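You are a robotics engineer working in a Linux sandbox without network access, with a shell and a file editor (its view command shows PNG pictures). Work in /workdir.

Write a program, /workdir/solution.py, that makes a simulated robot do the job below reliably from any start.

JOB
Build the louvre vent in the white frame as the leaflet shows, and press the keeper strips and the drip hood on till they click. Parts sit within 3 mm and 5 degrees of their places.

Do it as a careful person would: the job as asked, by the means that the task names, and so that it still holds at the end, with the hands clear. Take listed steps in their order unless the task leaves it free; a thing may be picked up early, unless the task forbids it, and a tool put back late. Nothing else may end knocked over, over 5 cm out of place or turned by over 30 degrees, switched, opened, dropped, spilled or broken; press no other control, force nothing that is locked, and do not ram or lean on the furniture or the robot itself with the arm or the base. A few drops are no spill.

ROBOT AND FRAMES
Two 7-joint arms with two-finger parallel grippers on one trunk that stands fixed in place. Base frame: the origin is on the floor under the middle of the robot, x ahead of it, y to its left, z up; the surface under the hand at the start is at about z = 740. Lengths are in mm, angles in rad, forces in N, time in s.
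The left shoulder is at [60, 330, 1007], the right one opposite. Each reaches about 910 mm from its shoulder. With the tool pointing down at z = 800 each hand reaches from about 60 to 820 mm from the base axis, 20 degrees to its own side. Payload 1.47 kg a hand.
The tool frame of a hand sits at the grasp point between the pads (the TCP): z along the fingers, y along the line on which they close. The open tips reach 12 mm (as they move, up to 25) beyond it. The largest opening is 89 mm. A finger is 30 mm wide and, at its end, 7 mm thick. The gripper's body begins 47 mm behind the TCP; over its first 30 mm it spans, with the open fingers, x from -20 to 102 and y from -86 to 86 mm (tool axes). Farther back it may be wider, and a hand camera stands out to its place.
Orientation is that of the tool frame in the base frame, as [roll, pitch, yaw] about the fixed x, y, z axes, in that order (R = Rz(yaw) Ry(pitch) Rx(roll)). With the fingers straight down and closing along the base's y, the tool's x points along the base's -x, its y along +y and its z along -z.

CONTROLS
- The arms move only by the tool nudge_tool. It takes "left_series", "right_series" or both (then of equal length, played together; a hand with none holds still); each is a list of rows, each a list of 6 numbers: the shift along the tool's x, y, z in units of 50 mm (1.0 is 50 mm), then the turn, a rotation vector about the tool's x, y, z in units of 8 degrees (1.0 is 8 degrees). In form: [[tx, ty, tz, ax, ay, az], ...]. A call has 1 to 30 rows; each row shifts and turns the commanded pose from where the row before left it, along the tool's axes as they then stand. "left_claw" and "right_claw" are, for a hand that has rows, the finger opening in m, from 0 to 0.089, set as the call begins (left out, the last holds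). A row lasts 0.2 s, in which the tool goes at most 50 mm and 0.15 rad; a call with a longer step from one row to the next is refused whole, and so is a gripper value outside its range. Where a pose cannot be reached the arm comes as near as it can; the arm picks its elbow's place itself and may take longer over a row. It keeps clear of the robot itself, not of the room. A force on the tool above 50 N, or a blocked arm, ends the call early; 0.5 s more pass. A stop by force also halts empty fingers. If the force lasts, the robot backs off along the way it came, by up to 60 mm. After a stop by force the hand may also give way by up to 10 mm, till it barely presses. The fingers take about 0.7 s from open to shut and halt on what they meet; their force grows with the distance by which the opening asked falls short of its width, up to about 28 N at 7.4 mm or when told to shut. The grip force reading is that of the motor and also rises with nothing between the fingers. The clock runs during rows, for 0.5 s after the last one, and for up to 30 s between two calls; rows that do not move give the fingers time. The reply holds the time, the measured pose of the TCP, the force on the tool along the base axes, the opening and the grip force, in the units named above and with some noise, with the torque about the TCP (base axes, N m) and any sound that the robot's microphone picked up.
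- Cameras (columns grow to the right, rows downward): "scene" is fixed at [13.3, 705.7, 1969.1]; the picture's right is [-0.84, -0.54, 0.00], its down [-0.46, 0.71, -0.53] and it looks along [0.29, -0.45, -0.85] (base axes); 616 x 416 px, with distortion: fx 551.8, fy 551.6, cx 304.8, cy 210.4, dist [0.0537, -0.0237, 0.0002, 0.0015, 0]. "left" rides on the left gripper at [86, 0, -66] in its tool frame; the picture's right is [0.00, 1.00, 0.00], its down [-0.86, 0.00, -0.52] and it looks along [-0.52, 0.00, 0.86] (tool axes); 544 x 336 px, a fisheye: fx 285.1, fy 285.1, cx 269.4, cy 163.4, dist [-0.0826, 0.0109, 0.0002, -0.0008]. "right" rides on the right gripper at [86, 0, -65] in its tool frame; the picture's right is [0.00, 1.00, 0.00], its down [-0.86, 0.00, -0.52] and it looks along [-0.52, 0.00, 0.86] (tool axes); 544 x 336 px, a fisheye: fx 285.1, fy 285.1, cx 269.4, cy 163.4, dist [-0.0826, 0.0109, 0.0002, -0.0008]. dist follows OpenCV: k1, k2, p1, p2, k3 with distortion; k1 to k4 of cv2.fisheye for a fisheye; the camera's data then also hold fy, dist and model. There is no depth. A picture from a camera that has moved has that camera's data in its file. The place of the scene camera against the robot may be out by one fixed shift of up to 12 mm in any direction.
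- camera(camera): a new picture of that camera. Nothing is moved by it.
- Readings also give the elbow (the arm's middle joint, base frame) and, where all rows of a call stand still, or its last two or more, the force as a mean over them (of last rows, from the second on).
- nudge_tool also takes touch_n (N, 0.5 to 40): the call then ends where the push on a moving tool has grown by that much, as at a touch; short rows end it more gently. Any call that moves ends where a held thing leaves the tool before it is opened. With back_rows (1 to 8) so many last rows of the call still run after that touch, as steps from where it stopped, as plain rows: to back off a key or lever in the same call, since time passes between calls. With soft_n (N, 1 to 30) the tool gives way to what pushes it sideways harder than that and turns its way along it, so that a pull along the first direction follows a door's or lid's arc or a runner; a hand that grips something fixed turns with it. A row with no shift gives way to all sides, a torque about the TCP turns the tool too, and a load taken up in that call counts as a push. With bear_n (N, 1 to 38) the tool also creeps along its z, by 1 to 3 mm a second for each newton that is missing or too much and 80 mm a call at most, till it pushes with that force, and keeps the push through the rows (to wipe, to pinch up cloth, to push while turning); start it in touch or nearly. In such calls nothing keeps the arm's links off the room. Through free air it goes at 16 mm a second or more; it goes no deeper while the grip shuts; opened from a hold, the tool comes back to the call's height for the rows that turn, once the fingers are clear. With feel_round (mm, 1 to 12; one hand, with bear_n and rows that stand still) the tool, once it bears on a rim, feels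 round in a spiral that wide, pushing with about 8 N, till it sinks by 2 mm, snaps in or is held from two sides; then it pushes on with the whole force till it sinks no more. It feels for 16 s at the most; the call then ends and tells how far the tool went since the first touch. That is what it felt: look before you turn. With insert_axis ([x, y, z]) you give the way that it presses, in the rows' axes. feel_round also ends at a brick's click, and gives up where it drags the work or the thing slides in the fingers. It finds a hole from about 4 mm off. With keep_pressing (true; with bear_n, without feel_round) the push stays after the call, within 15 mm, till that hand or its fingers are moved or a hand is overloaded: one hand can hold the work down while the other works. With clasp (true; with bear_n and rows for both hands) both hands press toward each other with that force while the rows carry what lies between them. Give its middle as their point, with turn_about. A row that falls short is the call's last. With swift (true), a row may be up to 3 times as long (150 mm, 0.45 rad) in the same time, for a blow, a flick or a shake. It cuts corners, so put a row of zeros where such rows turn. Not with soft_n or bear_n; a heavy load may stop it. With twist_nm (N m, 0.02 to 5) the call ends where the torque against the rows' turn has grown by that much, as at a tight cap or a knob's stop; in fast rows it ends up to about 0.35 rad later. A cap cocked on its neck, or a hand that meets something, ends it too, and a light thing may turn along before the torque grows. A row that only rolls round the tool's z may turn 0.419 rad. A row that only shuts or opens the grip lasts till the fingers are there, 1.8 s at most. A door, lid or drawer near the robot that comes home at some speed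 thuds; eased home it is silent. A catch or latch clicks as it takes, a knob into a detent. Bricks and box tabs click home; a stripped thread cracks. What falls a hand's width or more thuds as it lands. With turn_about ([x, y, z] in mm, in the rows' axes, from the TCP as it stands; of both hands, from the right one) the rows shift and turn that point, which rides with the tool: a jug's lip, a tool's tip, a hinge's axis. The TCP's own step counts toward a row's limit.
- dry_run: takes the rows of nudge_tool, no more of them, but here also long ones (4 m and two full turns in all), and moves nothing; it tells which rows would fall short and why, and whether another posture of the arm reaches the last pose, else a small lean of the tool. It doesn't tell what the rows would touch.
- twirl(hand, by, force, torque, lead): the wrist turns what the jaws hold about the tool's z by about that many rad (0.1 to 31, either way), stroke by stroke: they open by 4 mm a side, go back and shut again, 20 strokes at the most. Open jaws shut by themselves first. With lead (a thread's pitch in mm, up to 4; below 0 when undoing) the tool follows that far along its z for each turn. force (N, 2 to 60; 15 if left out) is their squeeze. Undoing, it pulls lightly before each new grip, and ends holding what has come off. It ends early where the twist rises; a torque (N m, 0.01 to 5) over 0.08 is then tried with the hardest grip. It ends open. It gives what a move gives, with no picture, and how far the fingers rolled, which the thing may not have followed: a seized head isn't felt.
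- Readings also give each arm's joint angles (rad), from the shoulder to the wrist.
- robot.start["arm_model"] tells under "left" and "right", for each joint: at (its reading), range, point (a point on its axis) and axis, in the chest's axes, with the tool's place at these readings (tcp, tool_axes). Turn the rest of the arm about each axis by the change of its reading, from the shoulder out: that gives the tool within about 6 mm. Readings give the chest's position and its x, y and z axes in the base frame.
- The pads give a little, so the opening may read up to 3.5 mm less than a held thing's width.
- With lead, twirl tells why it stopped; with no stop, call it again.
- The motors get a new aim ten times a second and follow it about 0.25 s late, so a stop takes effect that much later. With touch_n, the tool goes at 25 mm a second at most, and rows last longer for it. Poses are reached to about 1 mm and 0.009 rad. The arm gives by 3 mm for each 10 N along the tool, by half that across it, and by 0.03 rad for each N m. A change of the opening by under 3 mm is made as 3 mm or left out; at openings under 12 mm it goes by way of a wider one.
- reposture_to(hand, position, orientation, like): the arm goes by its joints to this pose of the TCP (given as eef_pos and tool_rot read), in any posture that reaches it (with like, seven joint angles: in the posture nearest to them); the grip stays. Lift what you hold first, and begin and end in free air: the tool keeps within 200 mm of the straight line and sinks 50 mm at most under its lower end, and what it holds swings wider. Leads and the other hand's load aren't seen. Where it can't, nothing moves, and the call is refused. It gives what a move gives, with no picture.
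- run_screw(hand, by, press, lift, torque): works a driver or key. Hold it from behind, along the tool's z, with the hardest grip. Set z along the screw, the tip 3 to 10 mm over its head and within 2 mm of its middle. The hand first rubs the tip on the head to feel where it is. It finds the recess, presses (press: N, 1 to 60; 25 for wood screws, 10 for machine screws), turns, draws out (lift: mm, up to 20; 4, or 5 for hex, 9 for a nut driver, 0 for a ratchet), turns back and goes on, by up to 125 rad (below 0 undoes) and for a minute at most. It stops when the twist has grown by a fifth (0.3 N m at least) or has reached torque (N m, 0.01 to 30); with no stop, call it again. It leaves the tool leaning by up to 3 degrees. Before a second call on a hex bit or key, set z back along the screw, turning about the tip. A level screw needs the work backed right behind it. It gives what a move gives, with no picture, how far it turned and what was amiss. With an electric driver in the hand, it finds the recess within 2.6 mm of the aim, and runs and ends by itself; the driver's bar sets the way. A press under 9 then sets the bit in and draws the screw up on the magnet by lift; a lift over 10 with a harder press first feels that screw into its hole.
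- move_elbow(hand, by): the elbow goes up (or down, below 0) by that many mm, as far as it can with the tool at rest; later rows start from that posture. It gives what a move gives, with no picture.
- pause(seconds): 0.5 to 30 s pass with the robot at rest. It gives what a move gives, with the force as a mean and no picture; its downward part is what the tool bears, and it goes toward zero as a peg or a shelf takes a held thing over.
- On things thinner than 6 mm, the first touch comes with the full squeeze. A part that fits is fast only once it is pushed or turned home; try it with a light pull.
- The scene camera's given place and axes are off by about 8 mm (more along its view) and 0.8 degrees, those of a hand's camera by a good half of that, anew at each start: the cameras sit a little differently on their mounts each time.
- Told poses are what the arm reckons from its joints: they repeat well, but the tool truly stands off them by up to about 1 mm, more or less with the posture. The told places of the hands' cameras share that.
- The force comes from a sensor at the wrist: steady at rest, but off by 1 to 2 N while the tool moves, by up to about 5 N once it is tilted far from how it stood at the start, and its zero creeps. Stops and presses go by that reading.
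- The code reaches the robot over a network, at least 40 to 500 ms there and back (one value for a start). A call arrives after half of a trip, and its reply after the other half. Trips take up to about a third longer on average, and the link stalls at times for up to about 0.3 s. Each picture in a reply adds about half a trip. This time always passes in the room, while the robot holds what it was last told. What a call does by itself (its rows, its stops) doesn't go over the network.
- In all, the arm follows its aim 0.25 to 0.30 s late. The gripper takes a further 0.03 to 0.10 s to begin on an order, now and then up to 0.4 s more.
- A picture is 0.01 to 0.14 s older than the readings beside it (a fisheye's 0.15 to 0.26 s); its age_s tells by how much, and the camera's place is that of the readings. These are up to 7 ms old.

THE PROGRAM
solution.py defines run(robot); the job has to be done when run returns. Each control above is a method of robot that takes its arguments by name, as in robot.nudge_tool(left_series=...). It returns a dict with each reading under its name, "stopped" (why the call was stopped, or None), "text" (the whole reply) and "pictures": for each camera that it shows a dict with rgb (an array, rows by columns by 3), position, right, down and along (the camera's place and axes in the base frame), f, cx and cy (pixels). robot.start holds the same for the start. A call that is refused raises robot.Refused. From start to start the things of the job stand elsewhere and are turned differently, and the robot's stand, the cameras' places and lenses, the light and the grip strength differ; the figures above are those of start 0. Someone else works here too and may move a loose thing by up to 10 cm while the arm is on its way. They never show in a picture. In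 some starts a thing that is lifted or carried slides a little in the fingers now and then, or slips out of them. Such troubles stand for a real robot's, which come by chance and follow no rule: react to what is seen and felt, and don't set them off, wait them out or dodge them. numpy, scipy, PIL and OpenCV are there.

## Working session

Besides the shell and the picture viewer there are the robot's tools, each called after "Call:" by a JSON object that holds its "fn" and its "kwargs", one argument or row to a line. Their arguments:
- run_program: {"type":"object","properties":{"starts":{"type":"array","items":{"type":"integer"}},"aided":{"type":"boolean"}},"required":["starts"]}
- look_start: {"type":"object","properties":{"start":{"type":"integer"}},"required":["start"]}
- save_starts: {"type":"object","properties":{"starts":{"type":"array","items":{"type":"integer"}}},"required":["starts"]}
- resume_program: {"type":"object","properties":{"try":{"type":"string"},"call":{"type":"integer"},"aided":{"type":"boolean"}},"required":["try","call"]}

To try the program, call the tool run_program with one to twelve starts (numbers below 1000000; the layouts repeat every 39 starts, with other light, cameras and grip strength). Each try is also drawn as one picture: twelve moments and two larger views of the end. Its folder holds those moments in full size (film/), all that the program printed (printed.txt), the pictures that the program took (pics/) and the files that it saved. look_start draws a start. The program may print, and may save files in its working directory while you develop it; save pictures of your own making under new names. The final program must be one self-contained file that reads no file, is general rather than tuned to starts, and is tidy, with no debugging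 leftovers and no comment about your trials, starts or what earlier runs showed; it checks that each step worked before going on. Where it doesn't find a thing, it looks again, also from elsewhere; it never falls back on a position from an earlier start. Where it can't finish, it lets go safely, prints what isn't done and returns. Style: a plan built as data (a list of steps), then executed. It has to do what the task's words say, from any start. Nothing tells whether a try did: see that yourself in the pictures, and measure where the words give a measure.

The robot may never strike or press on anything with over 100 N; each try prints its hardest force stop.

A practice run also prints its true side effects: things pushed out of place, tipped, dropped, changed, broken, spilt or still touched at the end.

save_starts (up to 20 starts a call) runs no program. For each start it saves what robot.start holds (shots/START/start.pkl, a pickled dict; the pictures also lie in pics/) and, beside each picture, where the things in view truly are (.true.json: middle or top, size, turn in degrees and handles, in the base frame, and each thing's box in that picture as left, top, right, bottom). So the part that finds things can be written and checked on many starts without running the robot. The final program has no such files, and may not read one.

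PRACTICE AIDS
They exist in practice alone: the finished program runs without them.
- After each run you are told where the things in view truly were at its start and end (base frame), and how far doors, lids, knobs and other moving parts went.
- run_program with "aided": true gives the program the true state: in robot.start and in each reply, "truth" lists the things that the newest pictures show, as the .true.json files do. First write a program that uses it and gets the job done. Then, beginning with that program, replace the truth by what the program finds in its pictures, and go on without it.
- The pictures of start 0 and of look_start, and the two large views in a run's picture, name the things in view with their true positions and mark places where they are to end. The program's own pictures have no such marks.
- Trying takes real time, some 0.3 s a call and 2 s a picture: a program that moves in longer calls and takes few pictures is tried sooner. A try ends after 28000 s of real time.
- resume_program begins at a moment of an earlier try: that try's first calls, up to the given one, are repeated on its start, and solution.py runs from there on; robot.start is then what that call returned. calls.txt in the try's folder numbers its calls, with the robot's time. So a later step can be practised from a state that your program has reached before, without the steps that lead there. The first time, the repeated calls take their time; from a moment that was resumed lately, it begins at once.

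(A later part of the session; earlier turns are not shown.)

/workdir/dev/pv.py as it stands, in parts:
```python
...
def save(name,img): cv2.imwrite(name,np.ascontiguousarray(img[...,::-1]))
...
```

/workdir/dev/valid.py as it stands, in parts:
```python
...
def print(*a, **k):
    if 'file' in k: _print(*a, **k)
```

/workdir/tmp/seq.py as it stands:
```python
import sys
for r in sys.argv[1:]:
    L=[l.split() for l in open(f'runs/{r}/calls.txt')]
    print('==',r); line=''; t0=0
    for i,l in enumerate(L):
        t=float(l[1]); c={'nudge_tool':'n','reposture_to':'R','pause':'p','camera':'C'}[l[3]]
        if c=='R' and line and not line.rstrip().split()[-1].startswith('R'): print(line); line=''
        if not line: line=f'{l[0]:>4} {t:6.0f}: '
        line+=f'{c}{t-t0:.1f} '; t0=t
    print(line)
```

View /workdir/runs/060_start257/film.png

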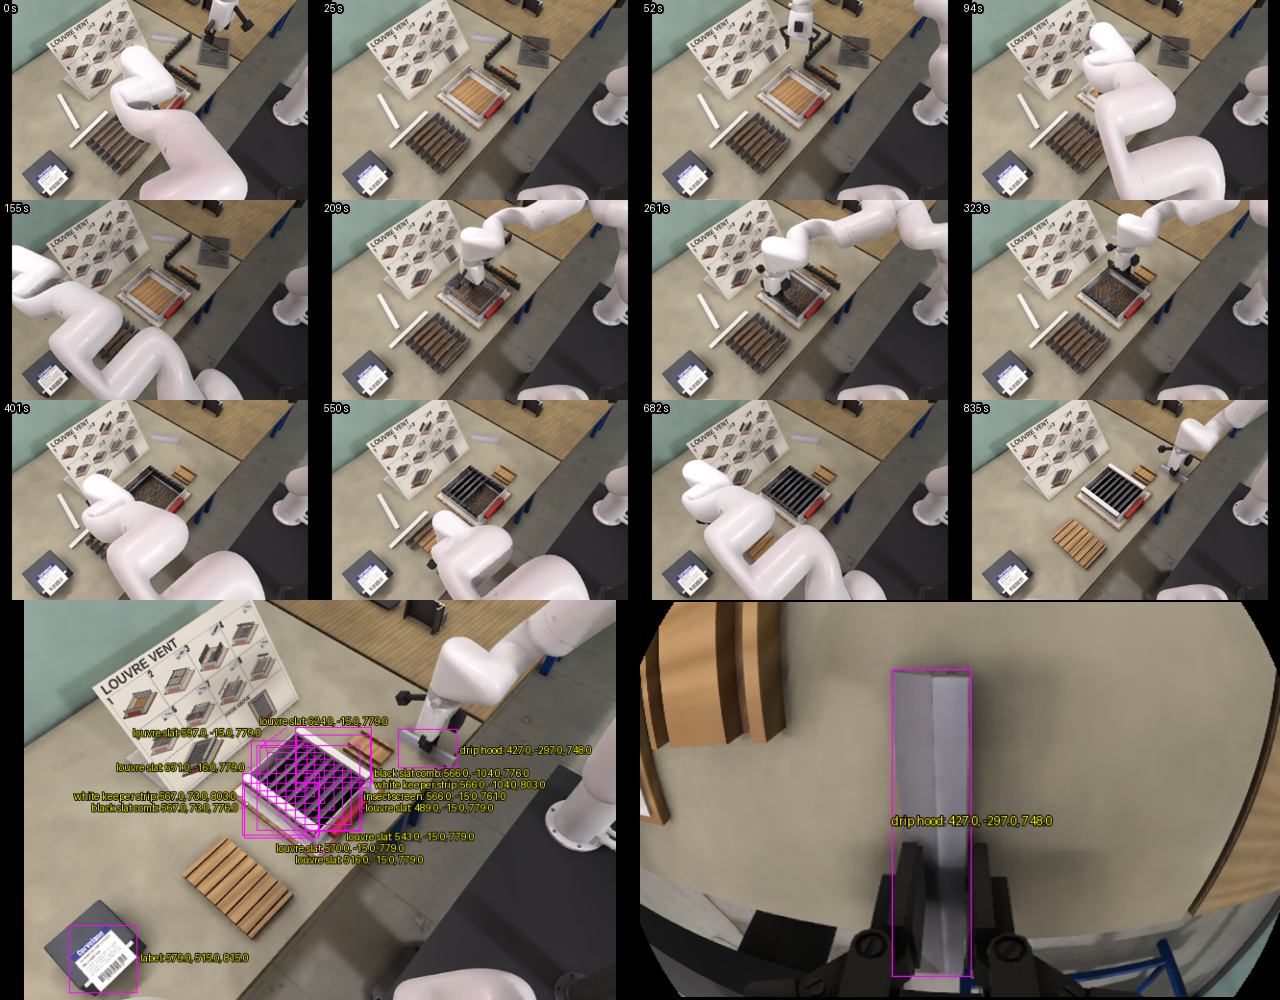

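Call:
{"fn": "resume_program", "kwargs": {
  "try": "056_start257",
  "call": 455
}}

```text
start 257: the program ran to its end; ended at 832 s after 0 calls; force stops 1, the hardest at 50 N; side effects: lv hood is still touched; picture: runs/063_start257/film.png
truly, at the start (base frame, mm): insect screen middle [510.0, -434.0, 748.0], turned -151.0 degrees; black slat comb middle [531.0, -176.0, 767.0], turned -90.0 degrees; black slat comb middle [656.0, -315.0, 763.0], turned -178.0 degrees; louvre slat middle [431.0, 255.0, 764.0], turned -90.0 degrees; louvre slat middle [461.0, 255.0, 764.0], turned -90.0 degrees; louvre slat middle [491.0, 255.0, 764.0], turned -90.0 degrees; louvre slat middle [521.0, 255.0, 764.0], turned -90.0 degrees; louvre slat middle [551.0, 255.0, 764.0], turned -90.0 degrees; louvre slat middle [581.0, 255.0, 764.0], turned -90.0 degrees; louvre slat middle [611.0, 255.0, 764.0], turned -90.0 degrees; white keeper strip middle [662.0, 292.0, 746.0], turned 2.0 degrees; white keeper strip middle [803.0, 295.0, 746.0], turned 75.0 degrees; drip hood middle [764.0, -332.0, 747.0], turned 29.0 degrees; label middle [579.0, 515.0, 815.0], turned -90.0 degrees; label feeder middle [617.0, 515.0, 777.0], turned -90.0 degrees
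truly, at the end (base frame, mm): insect screen middle [566.0, -15.0, 761.0], turned 90.0 degrees; black slat comb middle [566.0, -104.0, 776.0], turned -90.0 degrees; black slat comb middle [567.0, 73.0, 776.0], turned -90.0 degrees; louvre slat middle [543.0, -15.0, 779.0], turned 90.0 degrees; louvre slat middle [597.0, -15.0, 779.0], turned -90.0 degrees; louvre slat middle [651.0, -16.0, 779.0], turned 90.0 degrees; louvre slat middle [624.0, -15.0, 779.0], turned -90.0 degrees; louvre slat middle [570.0, -15.0, 779.0], turned -90.0 degrees; louvre slat middle [516.0, -15.0, 779.0], turned -90.0 degrees; louvre slat middle [489.0, -15.0, 779.0], turned 90.0 degrees; white keeper strip middle [567.0, 73.0, 803.0], turned 90.0 degrees; white keeper strip middle [566.0, -104.0, 803.0], turned 90.0 degrees; drip hood middle [474.0, -304.0, 750.0], turned 6.0 degrees; label middle [579.0, 515.0, 815.0], turned -90.0 degrees; mailer right front ear middle [437.0, 720.0, 741.0], turned to -0.0 degrees (shut 90.0, open 0.0); mailer right inner wall middle [521.0, 647.0, 741.0], turned to 0.0 degrees (shut 90.0, open 0.0)
truly, parts that move: mailer right front ear turns from 90 (shut) to 0 (open) degrees: -0 at the start, -0 to -0 on the way, -0 at the end; mailer right inner wall turns from 90 (shut) to 0 (open) degrees: 0 at the start, 0 to 0 on the way, 0 at the end
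time_s: 831.5
right_eef_pos: [474.0, -307.3, 771.5]
right_tool_rot: [-3.136, -0.018, 0.105]
right_ft_force: [4.8, -0.3, 15.6]
right_torque: [0.08, -0.04, 0.0]
right_finger_gap: 19.2
right_grip_force: 16.1
right_joint angles: [-0.192, 0.197, 0.234, 2.468, -0.086, 0.466, 0.009]
right_elbow: [167.9, -339.0, 1284.2]
right joints allow a turn about the tool's z of: [3.84, -3.84]
stops so far: 1, the hardest at 50 N
```

Call:
{"fn": "resume_program", "kwargs": {
  "try": "056_start257",
  "call": 454
}}

```text
start 257: the program ran to its end; ended at 825 s after 0 calls; force stops 1, the hardest at 50 N; side effects: lv hood is still touched; picture: runs/064_start257/film.png
truly, at the start (base frame, mm): insect screen middle [510.0, -434.0, 748.0], turned -151.0 degrees; black slat comb middle [531.0, -176.0, 767.0], turned -90.0 degrees; black slat comb middle [656.0, -315.0, 763.0], turned -178.0 degrees; louvre slat middle [431.0, 255.0, 764.0], turned -90.0 degrees; louvre slat middle [461.0, 255.0, 764.0], turned -90.0 degrees; louvre slat middle [491.0, 255.0, 764.0], turned -90.0 degrees; louvre slat middle [521.0, 255.0, 764.0], turned -90.0 degrees; louvre slat middle [551.0, 255.0, 764.0], turned -90.0 degrees; louvre slat middle [581.0, 255.0, 764.0], turned -90.0 degrees; louvre slat middle [611.0, 255.0, 764.0], turned -90.0 degrees; white keeper strip middle [662.0, 292.0, 746.0], turned 2.0 degrees; white keeper strip middle [803.0, 295.0, 746.0], turned 75.0 degrees; drip hood middle [764.0, -332.0, 747.0], turned 29.0 degrees; label middle [579.0, 515.0, 815.0], turned -90.0 degrees; label feeder middle [617.0, 515.0, 777.0], turned -90.0 degrees
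truly, at the end (base frame, mm): insect screen middle [566.0, -15.0, 761.0], turned 90.0 degrees; black slat comb middle [566.0, -104.0, 776.0], turned -90.0 degrees; black slat comb middle [567.0, 73.0, 776.0], turned -90.0 degrees; louvre slat middle [543.0, -15.0, 779.0], turned 90.0 degrees; louvre slat middle [597.0, -15.0, 779.0], turned -90.0 degrees; louvre slat middle [651.0, -16.0, 779.0], turned 90.0 degrees; louvre slat middle [624.0, -15.0, 779.0], turned -90.0 degrees; louvre slat middle [570.0, -15.0, 779.0], turned -90.0 degrees; louvre slat middle [516.0, -15.0, 779.0], turned -90.0 degrees; louvre slat middle [489.0, -15.0, 779.0], turned 90.0 degrees; white keeper strip middle [567.0, 73.0, 803.0], turned 90.0 degrees; white keeper strip middle [566.0, -104.0, 803.0], turned 90.0 degrees; drip hood middle [619.0, -317.0, 750.0], turned 18.0 degrees; tongued end channel middle [700.0, -697.0, 783.0], turned 86.0 degrees; label middle [579.0, 515.0, 815.0], turned -90.0 degrees; leaflet middle [873.0, -11.0, 873.0], turned -90.0 degrees
truly, parts that move: mailer right front ear turns from 90 (shut) to 0 (open) degrees: -0 at the start, -0 to -0 on the way, -0 at the end; mailer right inner wall turns from 90 (shut) to 0 (open) degrees: 0 at the start, 0 to 0 on the way, 0 at the end
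time_s: 824.8
right_eef_pos: [619.8, -320.0, 771.6]
right_tool_rot: [-3.142, -0.009, 0.307]
right_ft_force: [3.3, 0.1, 8.4]
right_torque: [-0.03, 0.03, 0.01]
right_finger_gap: 19.2
right_grip_force: 16.4
right_joint angles: [-0.19, 0.574, 0.225, 1.871, -0.182, 0.71, -0.171]
right_elbow: [260.9, -357.0, 1225.2]
right joints allow a turn about the tool's z of: [4.014, -3.316]
stops so far: 1, the hardest at 50 N
```

Call:
{"fn": "resume_program", "kwargs": {
  "try": "056_start257",
  "call": 451
}}

```text
start 257: the program ran to its end; ended at 816 s after 0 calls; force stops 0; side effects: none; picture: runs/065_start257/film.png
truly, at the start (base frame, mm): insect screen middle [510.0, -434.0, 748.0], turned -151.0 degrees; black slat comb middle [531.0, -176.0, 767.0], turned -90.0 degrees; black slat comb middle [656.0, -315.0, 763.0], turned -178.0 degrees; louvre slat middle [431.0, 255.0, 764.0], turned -90.0 degrees; louvre slat middle [461.0, 255.0, 764.0], turned -90.0 degrees; louvre slat middle [491.0, 255.0, 764.0], turned -90.0 degrees; louvre slat middle [521.0, 255.0, 764.0], turned -90.0 degrees; louvre slat middle [551.0, 255.0, 764.0], turned -90.0 degrees; louvre slat middle [581.0, 255.0, 764.0], turned -90.0 degrees; louvre slat middle [611.0, 255.0, 764.0], turned -90.0 degrees; white keeper strip middle [662.0, 292.0, 746.0], turned 2.0 degrees; white keeper strip middle [803.0, 295.0, 746.0], turned 75.0 degrees; drip hood middle [764.0, -332.0, 747.0], turned 29.0 degrees; label middle [579.0, 515.0, 815.0], turned -90.0 degrees; label feeder middle [617.0, 515.0, 777.0], turned -90.0 degrees
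truly, at the end (base frame, mm): insect screen middle [566.0, -15.0, 761.0], turned 90.0 degrees; black slat comb middle [566.0, -104.0, 776.0], turned -90.0 degrees; black slat comb middle [567.0, 73.0, 776.0], turned -90.0 degrees; louvre slat middle [543.0, -15.0, 779.0], turned 90.0 degrees; louvre slat middle [597.0, -15.0, 779.0], turned -90.0 degrees; louvre slat middle [651.0, -16.0, 779.0], turned 90.0 degrees; louvre slat middle [624.0, -15.0, 779.0], turned -90.0 degrees; louvre slat middle [570.0, -15.0, 779.0], turned -90.0 degrees; louvre slat middle [516.0, -15.0, 779.0], turned -90.0 degrees; louvre slat middle [489.0, -15.0, 779.0], turned 90.0 degrees; white keeper strip middle [567.0, 73.0, 803.0], turned 90.0 degrees; white keeper strip middle [566.0, -104.0, 803.0], turned 90.0 degrees; drip hood middle [764.0, -332.0, 747.0], turned 29.0 degrees; leaflet middle [873.0, -11.0, 873.0], turned -90.0 degrees; mullion cap middle [861.0, -685.0, 747.0], turned -92.0 degrees; tongued end channel middle [700.0, -697.0, 783.0], turned 86.0 degrees
truly, parts that move: mailer right front ear turns from 90 (shut) to 0 (open) degrees: -0 at the start, -0 to -0 on the way, -0 at the end; mailer right inner wall turns from 90 (shut) to 0 (open) degrees: 0 at the start, 0 to 0 on the way, 0 at the end
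time_s: 815.5
right_eef_pos: [763.8, -332.6, 764.7]
right_tool_rot: [-3.142, 0.0, 0.504]
right_ft_force: [-1.2, 0.7, 4.1]
right_torque: [-0.11, 0.07, 0.04]
right_finger_gap: 33.6
right_grip_force: 0.4
right_joint angles: [-0.115, 1.122, 0.23, 0.908, -0.229, 1.134, -0.419]
right_elbow: [345.9, -351.0, 1088.2]
right joints allow a turn about the tool's z of: [3.665, -2.793]
```

Call:
{"fn": "resume_program", "kwargs": {
  "try": "056_start257",
  "call": 452
}}

```text
start 257: the program ran to its end; ended at 817 s after 0 calls; force stops 1, the hardest at 50 N; side effects: lv hood is still touched; picture: runs/066_start257/film.png
truly, at the start (base frame, mm): insect screen middle [510.0, -434.0, 748.0], turned -151.0 degrees; black slat comb middle [531.0, -176.0, 767.0], turned -90.0 degrees; black slat comb middle [656.0, -315.0, 763.0], turned -178.0 degrees; louvre slat middle [431.0, 255.0, 764.0], turned -90.0 degrees; louvre slat middle [461.0, 255.0, 764.0], turned -90.0 degrees; louvre slat middle [491.0, 255.0, 764.0], turned -90.0 degrees; louvre slat middle [521.0, 255.0, 764.0], turned -90.0 degrees; louvre slat middle [551.0, 255.0, 764.0], turned -90.0 degrees; louvre slat middle [581.0, 255.0, 764.0], turned -90.0 degrees; louvre slat middle [611.0, 255.0, 764.0], turned -90.0 degrees; white keeper strip middle [662.0, 292.0, 746.0], turned 2.0 degrees; white keeper strip middle [803.0, 295.0, 746.0], turned 75.0 degrees; drip hood middle [764.0, -332.0, 747.0], turned 29.0 degrees; label middle [579.0, 515.0, 815.0], turned -90.0 degrees; label feeder middle [617.0, 515.0, 777.0], turned -90.0 degrees
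truly, at the end (base frame, mm): insect screen middle [566.0, -15.0, 761.0], turned 90.0 degrees; black slat comb middle [566.0, -104.0, 776.0], turned -90.0 degrees; black slat comb middle [567.0, 73.0, 776.0], turned -90.0 degrees; louvre slat middle [543.0, -15.0, 779.0], turned 90.0 degrees; louvre slat middle [597.0, -15.0, 779.0], turned -90.0 degrees; louvre slat middle [651.0, -16.0, 779.0], turned 90.0 degrees; louvre slat middle [624.0, -15.0, 779.0], turned -90.0 degrees; louvre slat middle [570.0, -15.0, 779.0], turned -90.0 degrees; louvre slat middle [516.0, -15.0, 779.0], turned -90.0 degrees; louvre slat middle [489.0, -15.0, 779.0], turned 90.0 degrees; white keeper strip middle [567.0, 73.0, 803.0], turned 90.0 degrees; white keeper strip middle [566.0, -104.0, 803.0], turned 90.0 degrees; drip hood middle [764.0, -330.0, 749.0], turned 29.0 degrees; leaflet middle [873.0, -11.0, 873.0], turned -90.0 degrees; mullion cap middle [861.0, -685.0, 747.0], turned -92.0 degrees; tongued end channel middle [700.0, -697.0, 783.0], turned 86.0 degrees
time_s: 817.2
right_eef_pos: [764.9, -332.8, 770.1]
right_tool_rot: [-3.14, -0.002, 0.505]
right_ft_force: [-0.2, 0.8, 3.8]
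right_mean force: [-0.77, 0.65, 4.99]
right_torque: [-0.08, 0.16, 0.03]
right_finger_gap: 20.4
right_grip_force: 20.8
right_joint angles: [-0.115, 1.119, 0.232, 0.897, -0.227, 1.145, -0.422]
right_elbow: [344.9, -350.9, 1088.9]
right joints allow a turn about the tool's z of: [3.665, -2.793]
stops so far: 1, the hardest at 50 N
stopped in row 1 (right hand): the force on the tool passed its limit at 50 N (the readings are from after the stop); the commanded pose is now the measured one
```

```bash
cd /workdir && grep -n -A22 "def tip_reach" src/a_geometry.py; grep -n -B1 -A10 "^HOOD" src/*.py | head -40; grep -h "slid to" runs/05[0-7]*/log.txt | awk '{print $NF}' | sort -n | tr '\n' ' '
```

```text
200:def tip_reach(gap):
201-    """How far the finger tips stand out beyond the TCP at this opening."""
202-    return math.sqrt(55 ** 2 - (gap / 2 - 9.035) ** 2) - 30.04
203-
204-
205-def open_fingers_shape():
206-    return Shape([box(-14.4, 15, s * 44.4, s * outer, back, front)
207-                  for s in (1, -1) for outer, back, front in ((52.5, -6, 10.3), (53.45, -27, -6))], 2)
208-
209-
210-def hand_prisms(gap):
211-    """The hand in its tool frame: fingers and links first, then body, plug and camera."""
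212-    tip, half, wide = tip_reach(gap), gap / 2, 50 + 0.4 * gap
213-    parts = []
214-    for s in (1, -1):
215-        link = [(s * half, tip - 43), (s * (half + 21), tip - 43), (s * wide, -42), (s * wide, -52), (s * half, -52)]
216-        parts += [box(-15, 15, s * half, s * (half + 6.5), tip - 7, tip),
217-                  box(-15, 15, s * half, s * (half + 12), tip - 43, tip - 7), prism(link, 0, -20, 20)]
218-    return parts + [box(-22, 35, -55, 55, -150, -47), box(-52, -22, -35, 35, -125, -80),
219-                    box(35, 102, -25, 25, -110, -50)]
src/c_find.py-52-KEEPER = Kind('keeper strip', keeper_shape(), bar(212, 19, 12.4), 'white', 12.4, [(-104, 104, -7, 7)])
src/c_find.py:53:HOOD = Kind('drip hood', hood_shape(), hood_shape(), 'blue', 14.7, [(-71, 71, -10, 7)], symmetric=False)
src/c_find.py-54-
src/c_find.py-55-
src/c_find.py-56-@dataclass(eq=False)
src/c_find.py-57-class Thing:
src/c_find.py-58-    kind: Kind
src/c_find.py-59-    pose: np.ndarray
src/c_find.py-60-    merit: float = 0.0
src/c_find.py-61-    astray: bool = False     # it has fallen or gone, and may lie any way
src/c_find.py-62-    home: np.ndarray = None  # where it was last taken from while it stood upright
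src/c_find.py-63-    misses: tuple = ()       # places at which a hand has reached for it in vain since it fell
0.0 15.5 16.3 16.4 16.4 16.4 16.4 16.4 16.5 16.8 16.9 17.1 17.3 17.7 17.8 17.9 18.0 18.0 18.1 18.3 18.7 18.8 18.8 18.9 18.9 18.9 18.9 18.9 19.1 19.1 19.2 19.2 19.2 19.2 19.2 19.2 19.2 19.2 19.2 19.2 19.2 19.4 19.5 19.5 19.5 19.6 19.6 19.6 19.8 20.0 20.0 20.1 20.1 20.1 20.5 20.5 20.7 20.8 21.3 22.0 22.0 24.8 24.8 24.8 24.8 24.9 24.9 25.0 25.2 
```

```bash
cd /workdir && python3 - <<'E'
from PIL import Image
import glob
fs=sorted(glob.glob('runs/056_start261/pics/*_left.png'))
fs=[f for f in fs if 235<int(f.split('/')[-1][:3])<300]
print([f.split('/')[-1] for f in fs])
pick=[fs[i] for i in (1,3,4,6,8,9)]
W=Image.new('RGB',(544*3,336*2))
for i,f in enumerate(pick): W.paste(Image.open(f),(544*(i%3),336*(i//3)))
W.save('tmp/a.png'); print(pick)
E
cat src/c_find2.py
```

```text
['238_left.png', '241_left.png', '244_left.png', '247_left.png', '251_left.png', '263_left.png', '266_left.png', '269_left.png', '272_left.png', '276_left.png', '290_left.png', '293_left.png', '296_left.png', '299_left.png']
['runs/056_start261/pics/241_left.png', 'runs/056_start261/pics/247_left.png', 'runs/056_start261/pics/251_left.png', 'runs/056_start261/pics/266_left.png', 'runs/056_start261/pics/272_left.png', 'runs/056_start261/pics/276_left.png']


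# ---------------------------------------------------------------- parts that have fallen and may lie any way

SECTIONS = {  # where the long edges of a part are, as (y, z) in its axes
    SCREEN: [(-78, 5), (78, 5), (-68, 5), (68, 5)],
    COMB: [(-6, 0), (6, 0), (-6, COMB_HEIGHT), (6, COMB_HEIGHT)],
    SLAT: [(0, 0), (0, 38)],
    KEEPER: [(-9.5, 0), (9.5, 0), (-9.5, 12.4), (9.5, 12.4)],
    HOOD: [(-12.5, 0), (-12.5, 14.7), (-2.5, 14.7), (12.3, 2.6)],
}
TOPPLED = {  # how it comes to rest if not upright: its roll, and its height over the table
    SCREEN: [],
    COMB: [(90, 0), (-90, 0)],
    SLAT: [(90, 0), (90, SLAT_RACK_HEIGHT)],
    KEEPER: [(90, 0), (180, 0)],
    HOOD: [(90, 0), (180, 0), (-140, 0)],
}
FREELY, RESTING = (10, 10, 10, 15, 5, 5), (10, 10, 0.01, 0.01, 0.01, 5)


def fit_in_space(shots, part, blockers, widths, spread, axes=None):
    """Refines a part's pose by shifts and turns in the axes, or else in level ones along its length; gives the fit."""
    start = part.pose
    if axes is None:
        axes = shift(*part.middle()) @ turn('z', heading(start))

    def posed(values):
        return axes @ motion(values) @ inv(axes) @ start

    fit = fit_edges(shots, part.kind.bare, lambda values, shot: inv(shot.camera) @ posed(values),
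                    spread, widths, blockers)
    part.pose = posed(fit.values)
    return fit


def straight_edges(shot, focal=285):
    """The rays, in the base axes, to both ends of each long straight edge in a picture."""
    rays = np.stack(np.meshgrid(np.arange(-400, 400), np.arange(-240, 240), [focal]), -1)[:, :, 0]
    grey = sample(shot.rgb.mean(-1), shot.pixels(rays)).astype(np.uint8)
    ends = np.insert(cv2.createLineSegmentDetector().detect(grey)[0].reshape(-1, 2, 2), 2, 0, axis=2) + rays[0, 0]
    in_sight = shot.shows(shot.pixels(np.linspace(ends[:, 0], ends[:, 1], 12))).mean(0) > 0.3
    return ends[in_sight & (norm(ends[:, 0] - ends[:, 1], axis=1) > 40)] @ shot.camera[:3, :3].T


class Hunt:
    """Finds a part by long edges that belong to no known thing and that several pictures agree on."""

    def __init__(self, kind, shots, table, others, racks):
        self.kind, self.table, self.others, self.blockers = kind, table, others, [*others, *racks]
        ground = np.median([table_colour(shot, table) for shot in shots], 0)
        self.shots = [self.masked(shot, ground) for shot in shots]

    def masked(self, shot, ground):
        """A copy of the picture with the known edges covered, and with a map of where it has a part's tint."""
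        colours, shot = shot.rgb / ground, copy.copy(shot)
        shot.tint = np.maximum(ramp(blueness(colours), 0.02, 0.1), COLOURS[self.kind.colour](colours))
        shot.clear = shot.clear.copy()
        for thing in self.others:
            shape = thing.kind.shape
            index = visible_edges(shot, shape, inv(shot.camera) @ thing.pose, ())[0]
            dashes = shape.points[index, None] + shape.tangents[index, None] * [[-0.6], [0.6]] * shape.spacing
            dashes = shot.project(moved(thing.pose, dashes)).round().astype(np.int32)
            cv2.polylines(shot.clear, list(dashes), False, 0, 2)
        return shot

    def mean_over(self, points, measure):
        """For each row of points: the mean of measure(shot, pixels) over the pictures that show them."""
        total, seen = 0, points.shape[1] / 2
        for shot in self.shots:
            pixels = shot.project(points)
            shown = shot.shows(pixels)
            total, seen = total + (measure(shot, pixels) * shown).sum(1), seen + shown.sum(1)
        return total / seen

    def edge_evidence(self, lines):
        """From 0 to 1: how clearly a part's edge shows along each of the lines, which are given by their ends."""
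        def contrast(shot, pixels):
            normals = unit(np.gradient(pixels, axis=1))[..., ::-1] * [-1, 1]
            before, after = sample(shot.rgb, pixels - normals), sample(shot.rgb, pixels + normals)
            tint = np.maximum(sample(shot.tint, pixels - 2 * normals), sample(shot.tint, pixels + 2 * normals))
            return tint * np.minimum(10 * norm(after - before, axis=2) / (norm(after + before, axis=2) + 60), 1)

        return self.mean_over(np.linspace(lines[:, 0], lines[:, 1], 10, axis=1), contrast)

    def bulk_evidence(self, poses):
        """From 0 to 1: how far the bulk of the part, at each of the poses, shows its tint."""
        section = np.array(SECTIONS[self.kind])
        core = np.array([(x, *corner) for x in np.linspace(-0.8, 0.8, 5) * self.kind.hull.high[0]
                         for corner in 0.65 * section + 0.35 * section.mean(0)])
        points = np.array([moved(pose, core) for pose in poses])
        return self.mean_over(points, lambda shot, pixels: sample(shot.tint, pixels))

    def lines(self, area):
        """Yields the ends of edges that lie over the area, the clearest first."""
        lines, rays = [np.zeros((0, 2, 3))], {shot: straight_edges(shot) for shot in self.shots}
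        for a, b in itertools.permutations(self.shots, 2):
            planes, eye = unit(np.cross(rays[b][:, 0], rays[b][:, 1])), a.camera[:3, 3]
            ends = eye + rays[a][:, :, None] * (planes @ (b.camera[:3, 3] - eye) / (rays[a] @ planes.T))[..., None]
            lines.append(ends.swapaxes(1, 2).reshape(-1, 2, 3))
        lines, limits = np.vstack(lines), np.r_[area, self.table - 3, self.table + 100]
        lines = lines[((lines > limits[::2]) & (lines < limits[1::2])).all((1, 2))]
        rise, length = abs(lines[:, 1, 2] - lines[:, 0, 2]), norm(lines[:, 1] - lines[:, 0], axis=1)
        lines = lines[(rise < 0.55 * length) & (length > 50) & (length < 2 * self.kind.hull.high[0] + 8)][:30000]
        if len(lines):
            lines = lines[np.argsort(-self.edge_evidence(lines) * norm(lines[:, 1] - lines[:, 0], axis=1) ** 0.3)]
        while len(lines):
            yield lines[0]
            lines = lines[norm(np.cross(lines - lines[0, 0], unit(lines[0, 1] - lines[0, 0])), axis=2).max(1) > 4]

    def poses_along(self, line):
        """Yields scores and poses at which one long edge of the part lies on the line and the others show best."""
        (x, y, z), half = unit(line[1] - line[0]), norm(line[1] - line[0]) / 2
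        axes = shift(*line.mean(0)) @ turn('z', math.degrees(math.atan2(y, x))) @ turn('y', -math.degrees(math.asin(z)))
        rolls = np.linspace(-1, 1, 121) * {SCREEN: 30, SLAT: 100}.get(self.kind, 180)
        edges = np.array([[(-half, *corner), (half, *corner)] for corner in SECTIONS[self.kind]])
        for corner, flip in itertools.product(SECTIONS[self.kind], (0,) if self.kind.symmetric else (0, 180)):
            poses = [axes @ turn('x', roll) @ turn('z', flip) @ inv(shift(0, *corner)) for roll in rolls]
            lines = np.array([moved(pose, edges) for pose in poses])
            scores = self.edge_evidence(lines.reshape(-1, 2, 3)).reshape(len(rolls), -1).mean(1)
            scores *= self.bulk_evidence(poses) * (lines[..., 2].min((1, 2)) > self.table - 4)
            yield scores.max(), poses[scores.argmax()]

    def resting_poses(self, part):
        """Yields the poses in which the part could rest about where it is."""
        lies = [(0, foot) for foot in self.kind.feet] + TOPPLED[self.kind]
        for (roll, foot), flip in itertools.product(lies, (0, 180)):
            turned = Thing(self.kind, turn('z', heading(part.pose) + flip) @ turn('x', roll))
            lift = self.table + foot - turned.outline()[:, 2].min()
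            yield shift(*(part.middle() - turned.middle())[:2], lift) @ turned.pose

    def refined(self, pose, spread):
        """The part fitted from this pose on; its merit is about the number of edge points that speak for it."""
        part = Thing(self.kind, pose, astray=True)
        fit_in_space(self.shots, part, self.blockers, (3, 1.5), spread)
        part.pose = slid_along(self.shots, self.kind.bare, part.pose, self.blockers, 80)
        fit = fit_in_space(self.shots, part, self.blockers, (2, 1, 0.7), spread)
        part.merit = fit.count * (fit.support - 0.4) * self.bulk_evidence([part.pose])[0]
        if self.kind is KEEPER and part.pose[2, 2] < -0.9:
            part.merit *= 0.72  # the inner edges of its flanges are easily seen where there are none
        sunk = [(other.kind.shape.distance(moved(inv(other.pose), part.outline())) < -1.5).mean()
                for other in self.others]
        depth = self.table - part.outline()[:, 2].min()
        part.pose = shift(z=max(0, depth)) @ part.pose
        if fit.support < 0.55 or depth > 4 or max(sunk) > 0.03:
            part.merit = 0
        if spread is RESTING:
            part.merit, part.astray = 1.2 * part.merit, pose[2, 2] < 0.99
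        return part

    def finds(self, area, guesses):
        """The part in the poses that are likely within the area, the best first; guesses are also worth a try."""
        guesses = [guess.pose for guess in guesses]
        seeds = [seed for line in itertools.islice(self.lines(area), 20) for seed in self.poses_along(line)]
        poses = [pose for _, pose in sorted(seeds, key=lambda seed: -seed[0])[:24]]
        found = sorted([self.refined(pose, FREELY) for pose in poses + guesses], key=lambda part: -part.merit)
        poses = [pose for part in found[:2] for pose in self.resting_poses(part)]
        found += [self.refined(pose, RESTING) for pose in poses + guesses]
        return sorted([part for part in found if part.merit > 50], key=lambda part: -part.merit)
```

View /workdir/tmp/a.png

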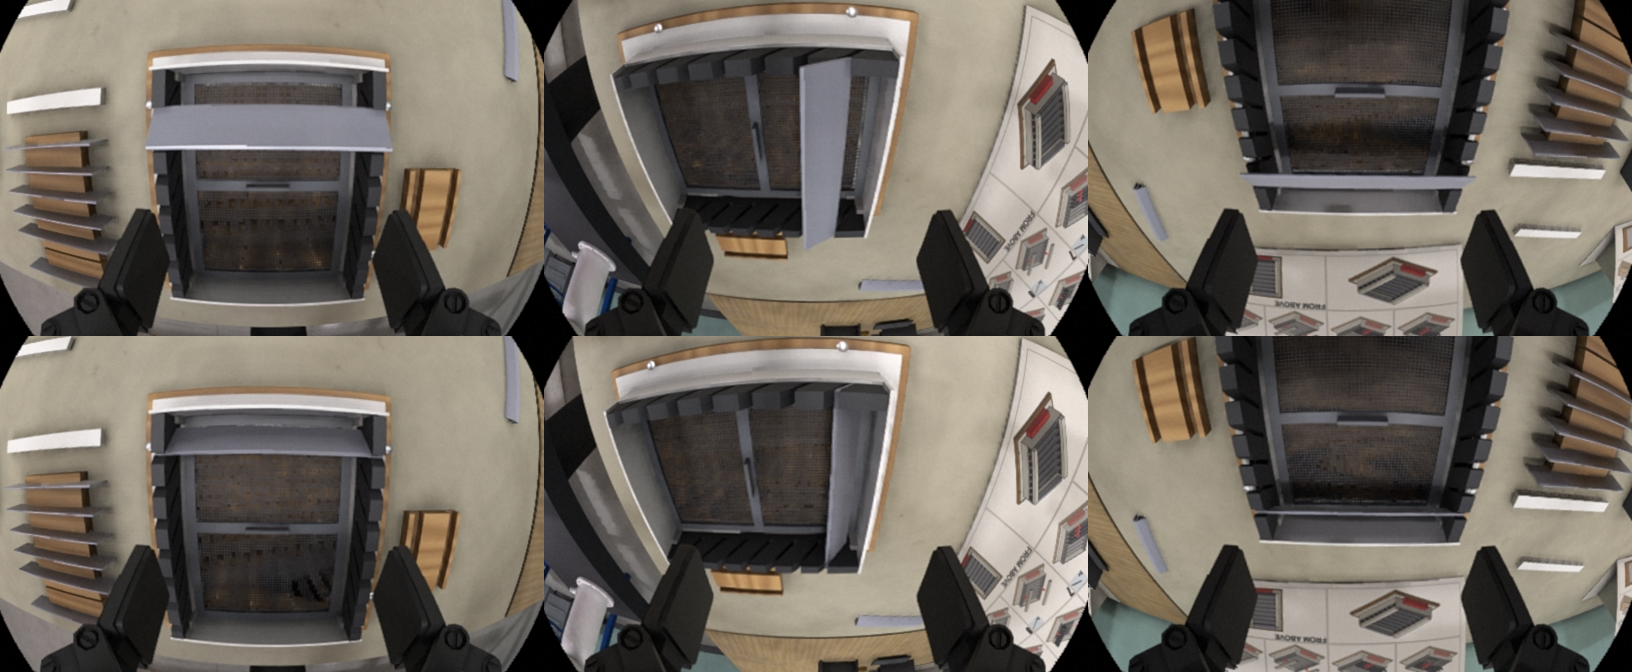

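```bash
cd /workdir && cat > solution.py <<'E'
def run(robot):
    for t in robot.start.get('truth') or []:
        if 'keeper' in t['name'] or 'comb' in t['name']: print(t)
E
cat dev/falls.py; sed -n 30,80p src/c_find.py; cat tmp/ed.py; python3 tmp/seq.py 056_start255 | tail -24 | cut -c1-200
```

```text
# ---- deliberate drops within the whole job
_attempt, _pick = Builder.attempt, Builder.pick_up
FALL = {}
def attempt(b, step):
    if 'rng' not in FALL:
        r = FALL['rng'] = np.random.default_rng(int(b.frame.pose[0, 3] * 1000) + 11)
        FALL['todo'] = {int(r.choice([1, 2])), int(r.integers(3, 6)), int(r.integers(6, 10)), int(r.choice([10, 11]))} | {12} | ({0} if r.random() < 0.3 else set())
    FALL['i'] = [k for k, s in enumerate(PLAN) if s is step][0]
    return _attempt(b, step)
def pick_up(b, part, hand, grasp):
    _pick(b, part, hand, grasp)
    if FALL['i'] not in FALL['todo']: return
    FALL['todo'].remove(FALL['i']); r = FALL['rng']
    f = r.choice([0, r.uniform(0, 0.3), r.uniform(0.2, 0.6)]); roll = r.choice([20, -20, 40, -40]) * (1 if part.kind is not SCREEN else 0.3)
    here = hand.aim @ hand.load.pose
    goal = shift(*(b.frame.pose - here)[:2, 3] * f) @ shift(60 * (part.kind is HOOD)) @ here @ turn('z', 40 * f * r.normal()) @ turn('x', roll) @ inv(hand.load.pose)
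    hand.move(shift(z=-r.uniform(15, 40)) @ b.raised(hand.gap, hand.load, goal))
    hand.grip(60); log('DROP', part.kind.name, P(hand.pose @ hand.load.pose), 'f %.2f roll %d' % (f, roll))
    raise Trouble('dropped')
Builder.attempt, Builder.pick_up = attempt, pick_up
    patches: list         # rectangles (x0, x1, y0, y1) that have the colour, seen from above
    feet: tuple = (0,)    # heights at which it may stand, on the table or in a rack
    symmetric: bool = True

    @property
    def bare(self):
        """What its edges look like out of its rack."""
        return self.hull if self is SLAT else self.shape


def bar(length, width, height, edges_above=-math.inf):
    return Shape([box(-length / 2, length / 2, -width / 2, width / 2, 0, height)], 4, edges_above)


FRAME = Kind('frame', frame_shape(), frame_shape(), 'red', 34.7, [(-127, -114, -55, 55)], symmetric=False)
LEAFLET = Kind('leaflet', Shape([prism([(0, 0), (0.2, 0), (142.2, 265), (142, 265)], 0, -210, 210)], 10),
               Shape([prism([(-8, 0), (290, 0), (150, 272), (132, 272)], 0, -220, 220)], 12),
               'paper', 0, [(-205, 205, 3, 12)], symmetric=False)
SCREEN = Kind('screen', screen_shape(), Shape([box(-106, 106, -78, 78, 0, 5), box(-1.5, 1.5, -20, 20, 5, 17)]),
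              'blue', 5, [(-103, 103, 71, 75), (-103, 103, -75, -71), (-2, 2, -70, 70)])
COMB = Kind('comb', comb_shape(), bar(213, 12, COMB_HEIGHT), 'black', COMB_HEIGHT, [(-104, 104, -4, 4)], (0, 4), False)
SLAT = Kind('slat', bar(188, 3, 38, 17), bar(188, 3, 38), 'bluish', 38, [(-92, 92, 0, 0)], (5,))
KEEPER = Kind('keeper strip', keeper_shape(), bar(212, 19, 12.4), 'white', 12.4, [(-104, 104, -7, 7)])
HOOD = Kind('drip hood', hood_shape(), hood_shape(), 'blue', 14.7, [(-71, 71, -10, 7)], symmetric=False)


@dataclass(eq=False)
class Thing:
    kind: Kind
    pose: np.ndarray
    merit: float = 0.0
    astray: bool = False     # it has fallen or gone, and may lie any way
    home: np.ndarray = None  # where it was last taken from while it stood upright
    misses: tuple = ()       # places at which a hand has reached for it in vain since it fell

    def distance(self, points):
        return self.kind.hull.distance(moved(inv(self.pose), points))

    def outline(self):
        return moved(self.pose, self.kind.hull.points)

    def middle(self):
        return moved(self.pose, (self.kind.hull.low + self.kind.hull.high) / 2)


def overhead_view(shots, grid, table):
    """At each point of a level grid: the mean colour, in multiples of the table's, and the mean edge.

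    An edge is a complex number: its strength, up to 1, at twice the angle of its normal.
    """
    colours, edges, weights = 0, 0, 1e-6
def sub(f,a,b):
    f='/workdir/'+f; s=open(f).read(); assert s.count(a)==1,(f,s.count(a),a); open(f,'w').write(s.replace(a,b))
def between(f,a,b,new):
    f='/workdir/'+f; s=open(f).read(); i=s.index(a); j=s.index(b,i+1) if b else len(s); open(f,'w').write(s[:i]+new+s[j:])

A,B,C,D,E,F,G=[f'src/{n}.py' for n in 'a_geometry b_vision c_find d_robot e_plan f_bench g_job'.split()]
 411    898: R2.9 n1.6 n3.2 n1.8 n1.8 n1.7 n1.6 
 418    912: R2.3 R2.2 n2.0 n1.4 p1.6 n2.7 n1.5 p1.6 n1.6 n1.6 n1.5 n1.4 n1.9 n2.1 n1.4 n1.6 
 434    940: R1.5 n1.8 n3.7 n1.6 n8.2 
 439    960: R5.7 n1.8 
 441    966: R3.5 p1.6 C0.5 n2.2 
 445    973: R2.9 n5.2 n2.2 n1.2 n1.4 n7.0 n7.0 n4.0 n2.6 n3.5 
 455   1010: R2.9 n1.9 
 457   1015: R3.3 p1.6 C0.4 n2.0 
 461   1022: R2.9 n1.7 n3.2 n1.6 n1.6 n2.2 
 467   1036: R3.1 n1.6 
 469   1039: R2.1 p1.5 C0.5 
 472   1044: R2.6 p1.6 C0.5 
 475   1048: R2.4 p1.6 C0.5 
 478   1053: R2.6 p1.6 C0.5 
 481   1059: R3.7 p1.6 C0.5 
 484   1082: R21.5 p1.5 C0.5 n2.0 
 488   1089: R2.9 n5.3 n2.2 n1.2 n1.7 n4.6 n1.8 n3.1 
 496   1112: R3.0 n1.7 
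 498   1118: R4.2 p1.6 C0.5 n2.8 
 502   1126: R2.9 n1.7 n3.2 n1.3 n1.9 n1.9 n1.9 
 509   1143: R5.4 p1.6 C0.5 n2.6 n1.6 p1.7 n2.9 n1.2 p1.6 n1.4 n2.0 n1.5 n1.6 
 522   1166: R2.8 n1.8 n3.4 n1.8 n1.8 n1.6 n1.6 n1.6 n1.4 
 531   1182: R1.2 n1.8 n3.7 n1.6 n1.2 
 536   1194: R3.4 
```

Call:
{"fn": "resume_program", "kwargs": {
  "try": "056_start255",
  "call": 536,
  "aided": true
}}

```text
start 255: the program ran to its end; ended at 1194 s after 0 calls; force stops 0; side effects: none; picture: runs/067_start255/film.png
truly, at the start (base frame, mm): insect screen middle [479.0, -376.0, 748.0], turned -92.0 degrees; black slat comb middle [431.0, -126.0, 767.0], turned -90.0 degrees; black slat comb middle [431.0, -178.0, 767.0], turned -90.0 degrees; louvre slat middle [331.0, 305.0, 764.0], turned -90.0 degrees; louvre slat middle [361.0, 305.0, 764.0], turned -90.0 degrees; louvre slat middle [391.0, 305.0, 764.0], turned -90.0 degrees; louvre slat middle [421.0, 305.0, 764.0], turned -90.0 degrees; louvre slat middle [451.0, 305.0, 764.0], turned -90.0 degrees; louvre slat middle [481.0, 305.0, 764.0], turned -90.0 degrees; louvre slat middle [511.0, 305.0, 764.0], turned -90.0 degrees; white keeper strip middle [558.0, 332.0, 746.0], turned -179.0 degrees; white keeper strip middle [712.0, 367.0, 746.0], turned -114.0 degrees; drip hood middle [658.0, -301.0, 747.0], turned -70.0 degrees
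truly, at the end (base frame, mm): insect screen middle [467.0, 36.0, 761.0], turned -90.0 degrees; black slat comb middle [466.0, 123.0, 776.0], turned -90.0 degrees; black slat comb middle [466.0, -54.0, 776.0], turned -90.0 degrees; louvre slat middle [388.0, 35.0, 779.0], turned 90.0 degrees; louvre slat middle [469.0, 35.0, 779.0], turned 90.0 degrees; louvre slat middle [442.0, 35.0, 779.0], turned 90.0 degrees; louvre slat middle [550.0, 35.0, 779.0], turned 90.0 degrees; louvre slat middle [523.0, 34.0, 779.0], turned 90.0 degrees; louvre slat middle [415.0, 34.0, 779.0], turned -90.0 degrees; louvre slat middle [496.0, 35.0, 779.0], turned -90.0 degrees; white keeper strip middle [466.0, 123.0, 803.0], turned -90.0 degrees; white keeper strip middle [466.0, -54.0, 804.0], turned 90.0 degrees; drip hood middle [582.0, 35.0, 796.0], turned -90.0 degrees; label middle [479.0, 565.0, 815.0], turned -90.0 degrees; label feeder middle [517.0, 565.0, 777.0], turned -90.0 degrees; mailer right inner wall middle [421.0, 697.0, 741.0], turned to 0.0 degrees (shut 90.0, open 0.0)
truly, parts that move: mailer right inner wall turns from 90 (shut) to 0 (open) degrees: 0 at the start, 0 to 0 on the way, 0 at the end
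{'name': 'black slat comb', 'centre': [466.0, 123.0, 776.0], 'size': [12.0, 213.0, 47.0], 'yaw': -90.0, 'tilt': 0, 'foot_top_z': [753.0, 800.0]}
{'name': 'black slat comb', 'centre': [466.0, -54.0, 776.0], 'size': [12.0, 213.0, 47.0], 'yaw': -90.0, 'tilt': 0, 'foot_top_z': [753.0, 800.0]}
{'name': 'white keeper strip', 'centre': [466.0, 123.0, 803.0], 'size': [19.0, 212.0, 12.0], 'yaw': -90.0, 'tilt': 0, 'foot_top_z': [797.0, 809.0]}
{'name': 'white keeper strip', 'centre': [466.0, -54.0, 804.0], 'size': [19.0, 212.0, 12.0], 'yaw': 90.0, 'tilt': 0, 'foot_top_z': [798.0, 810.0]}
```

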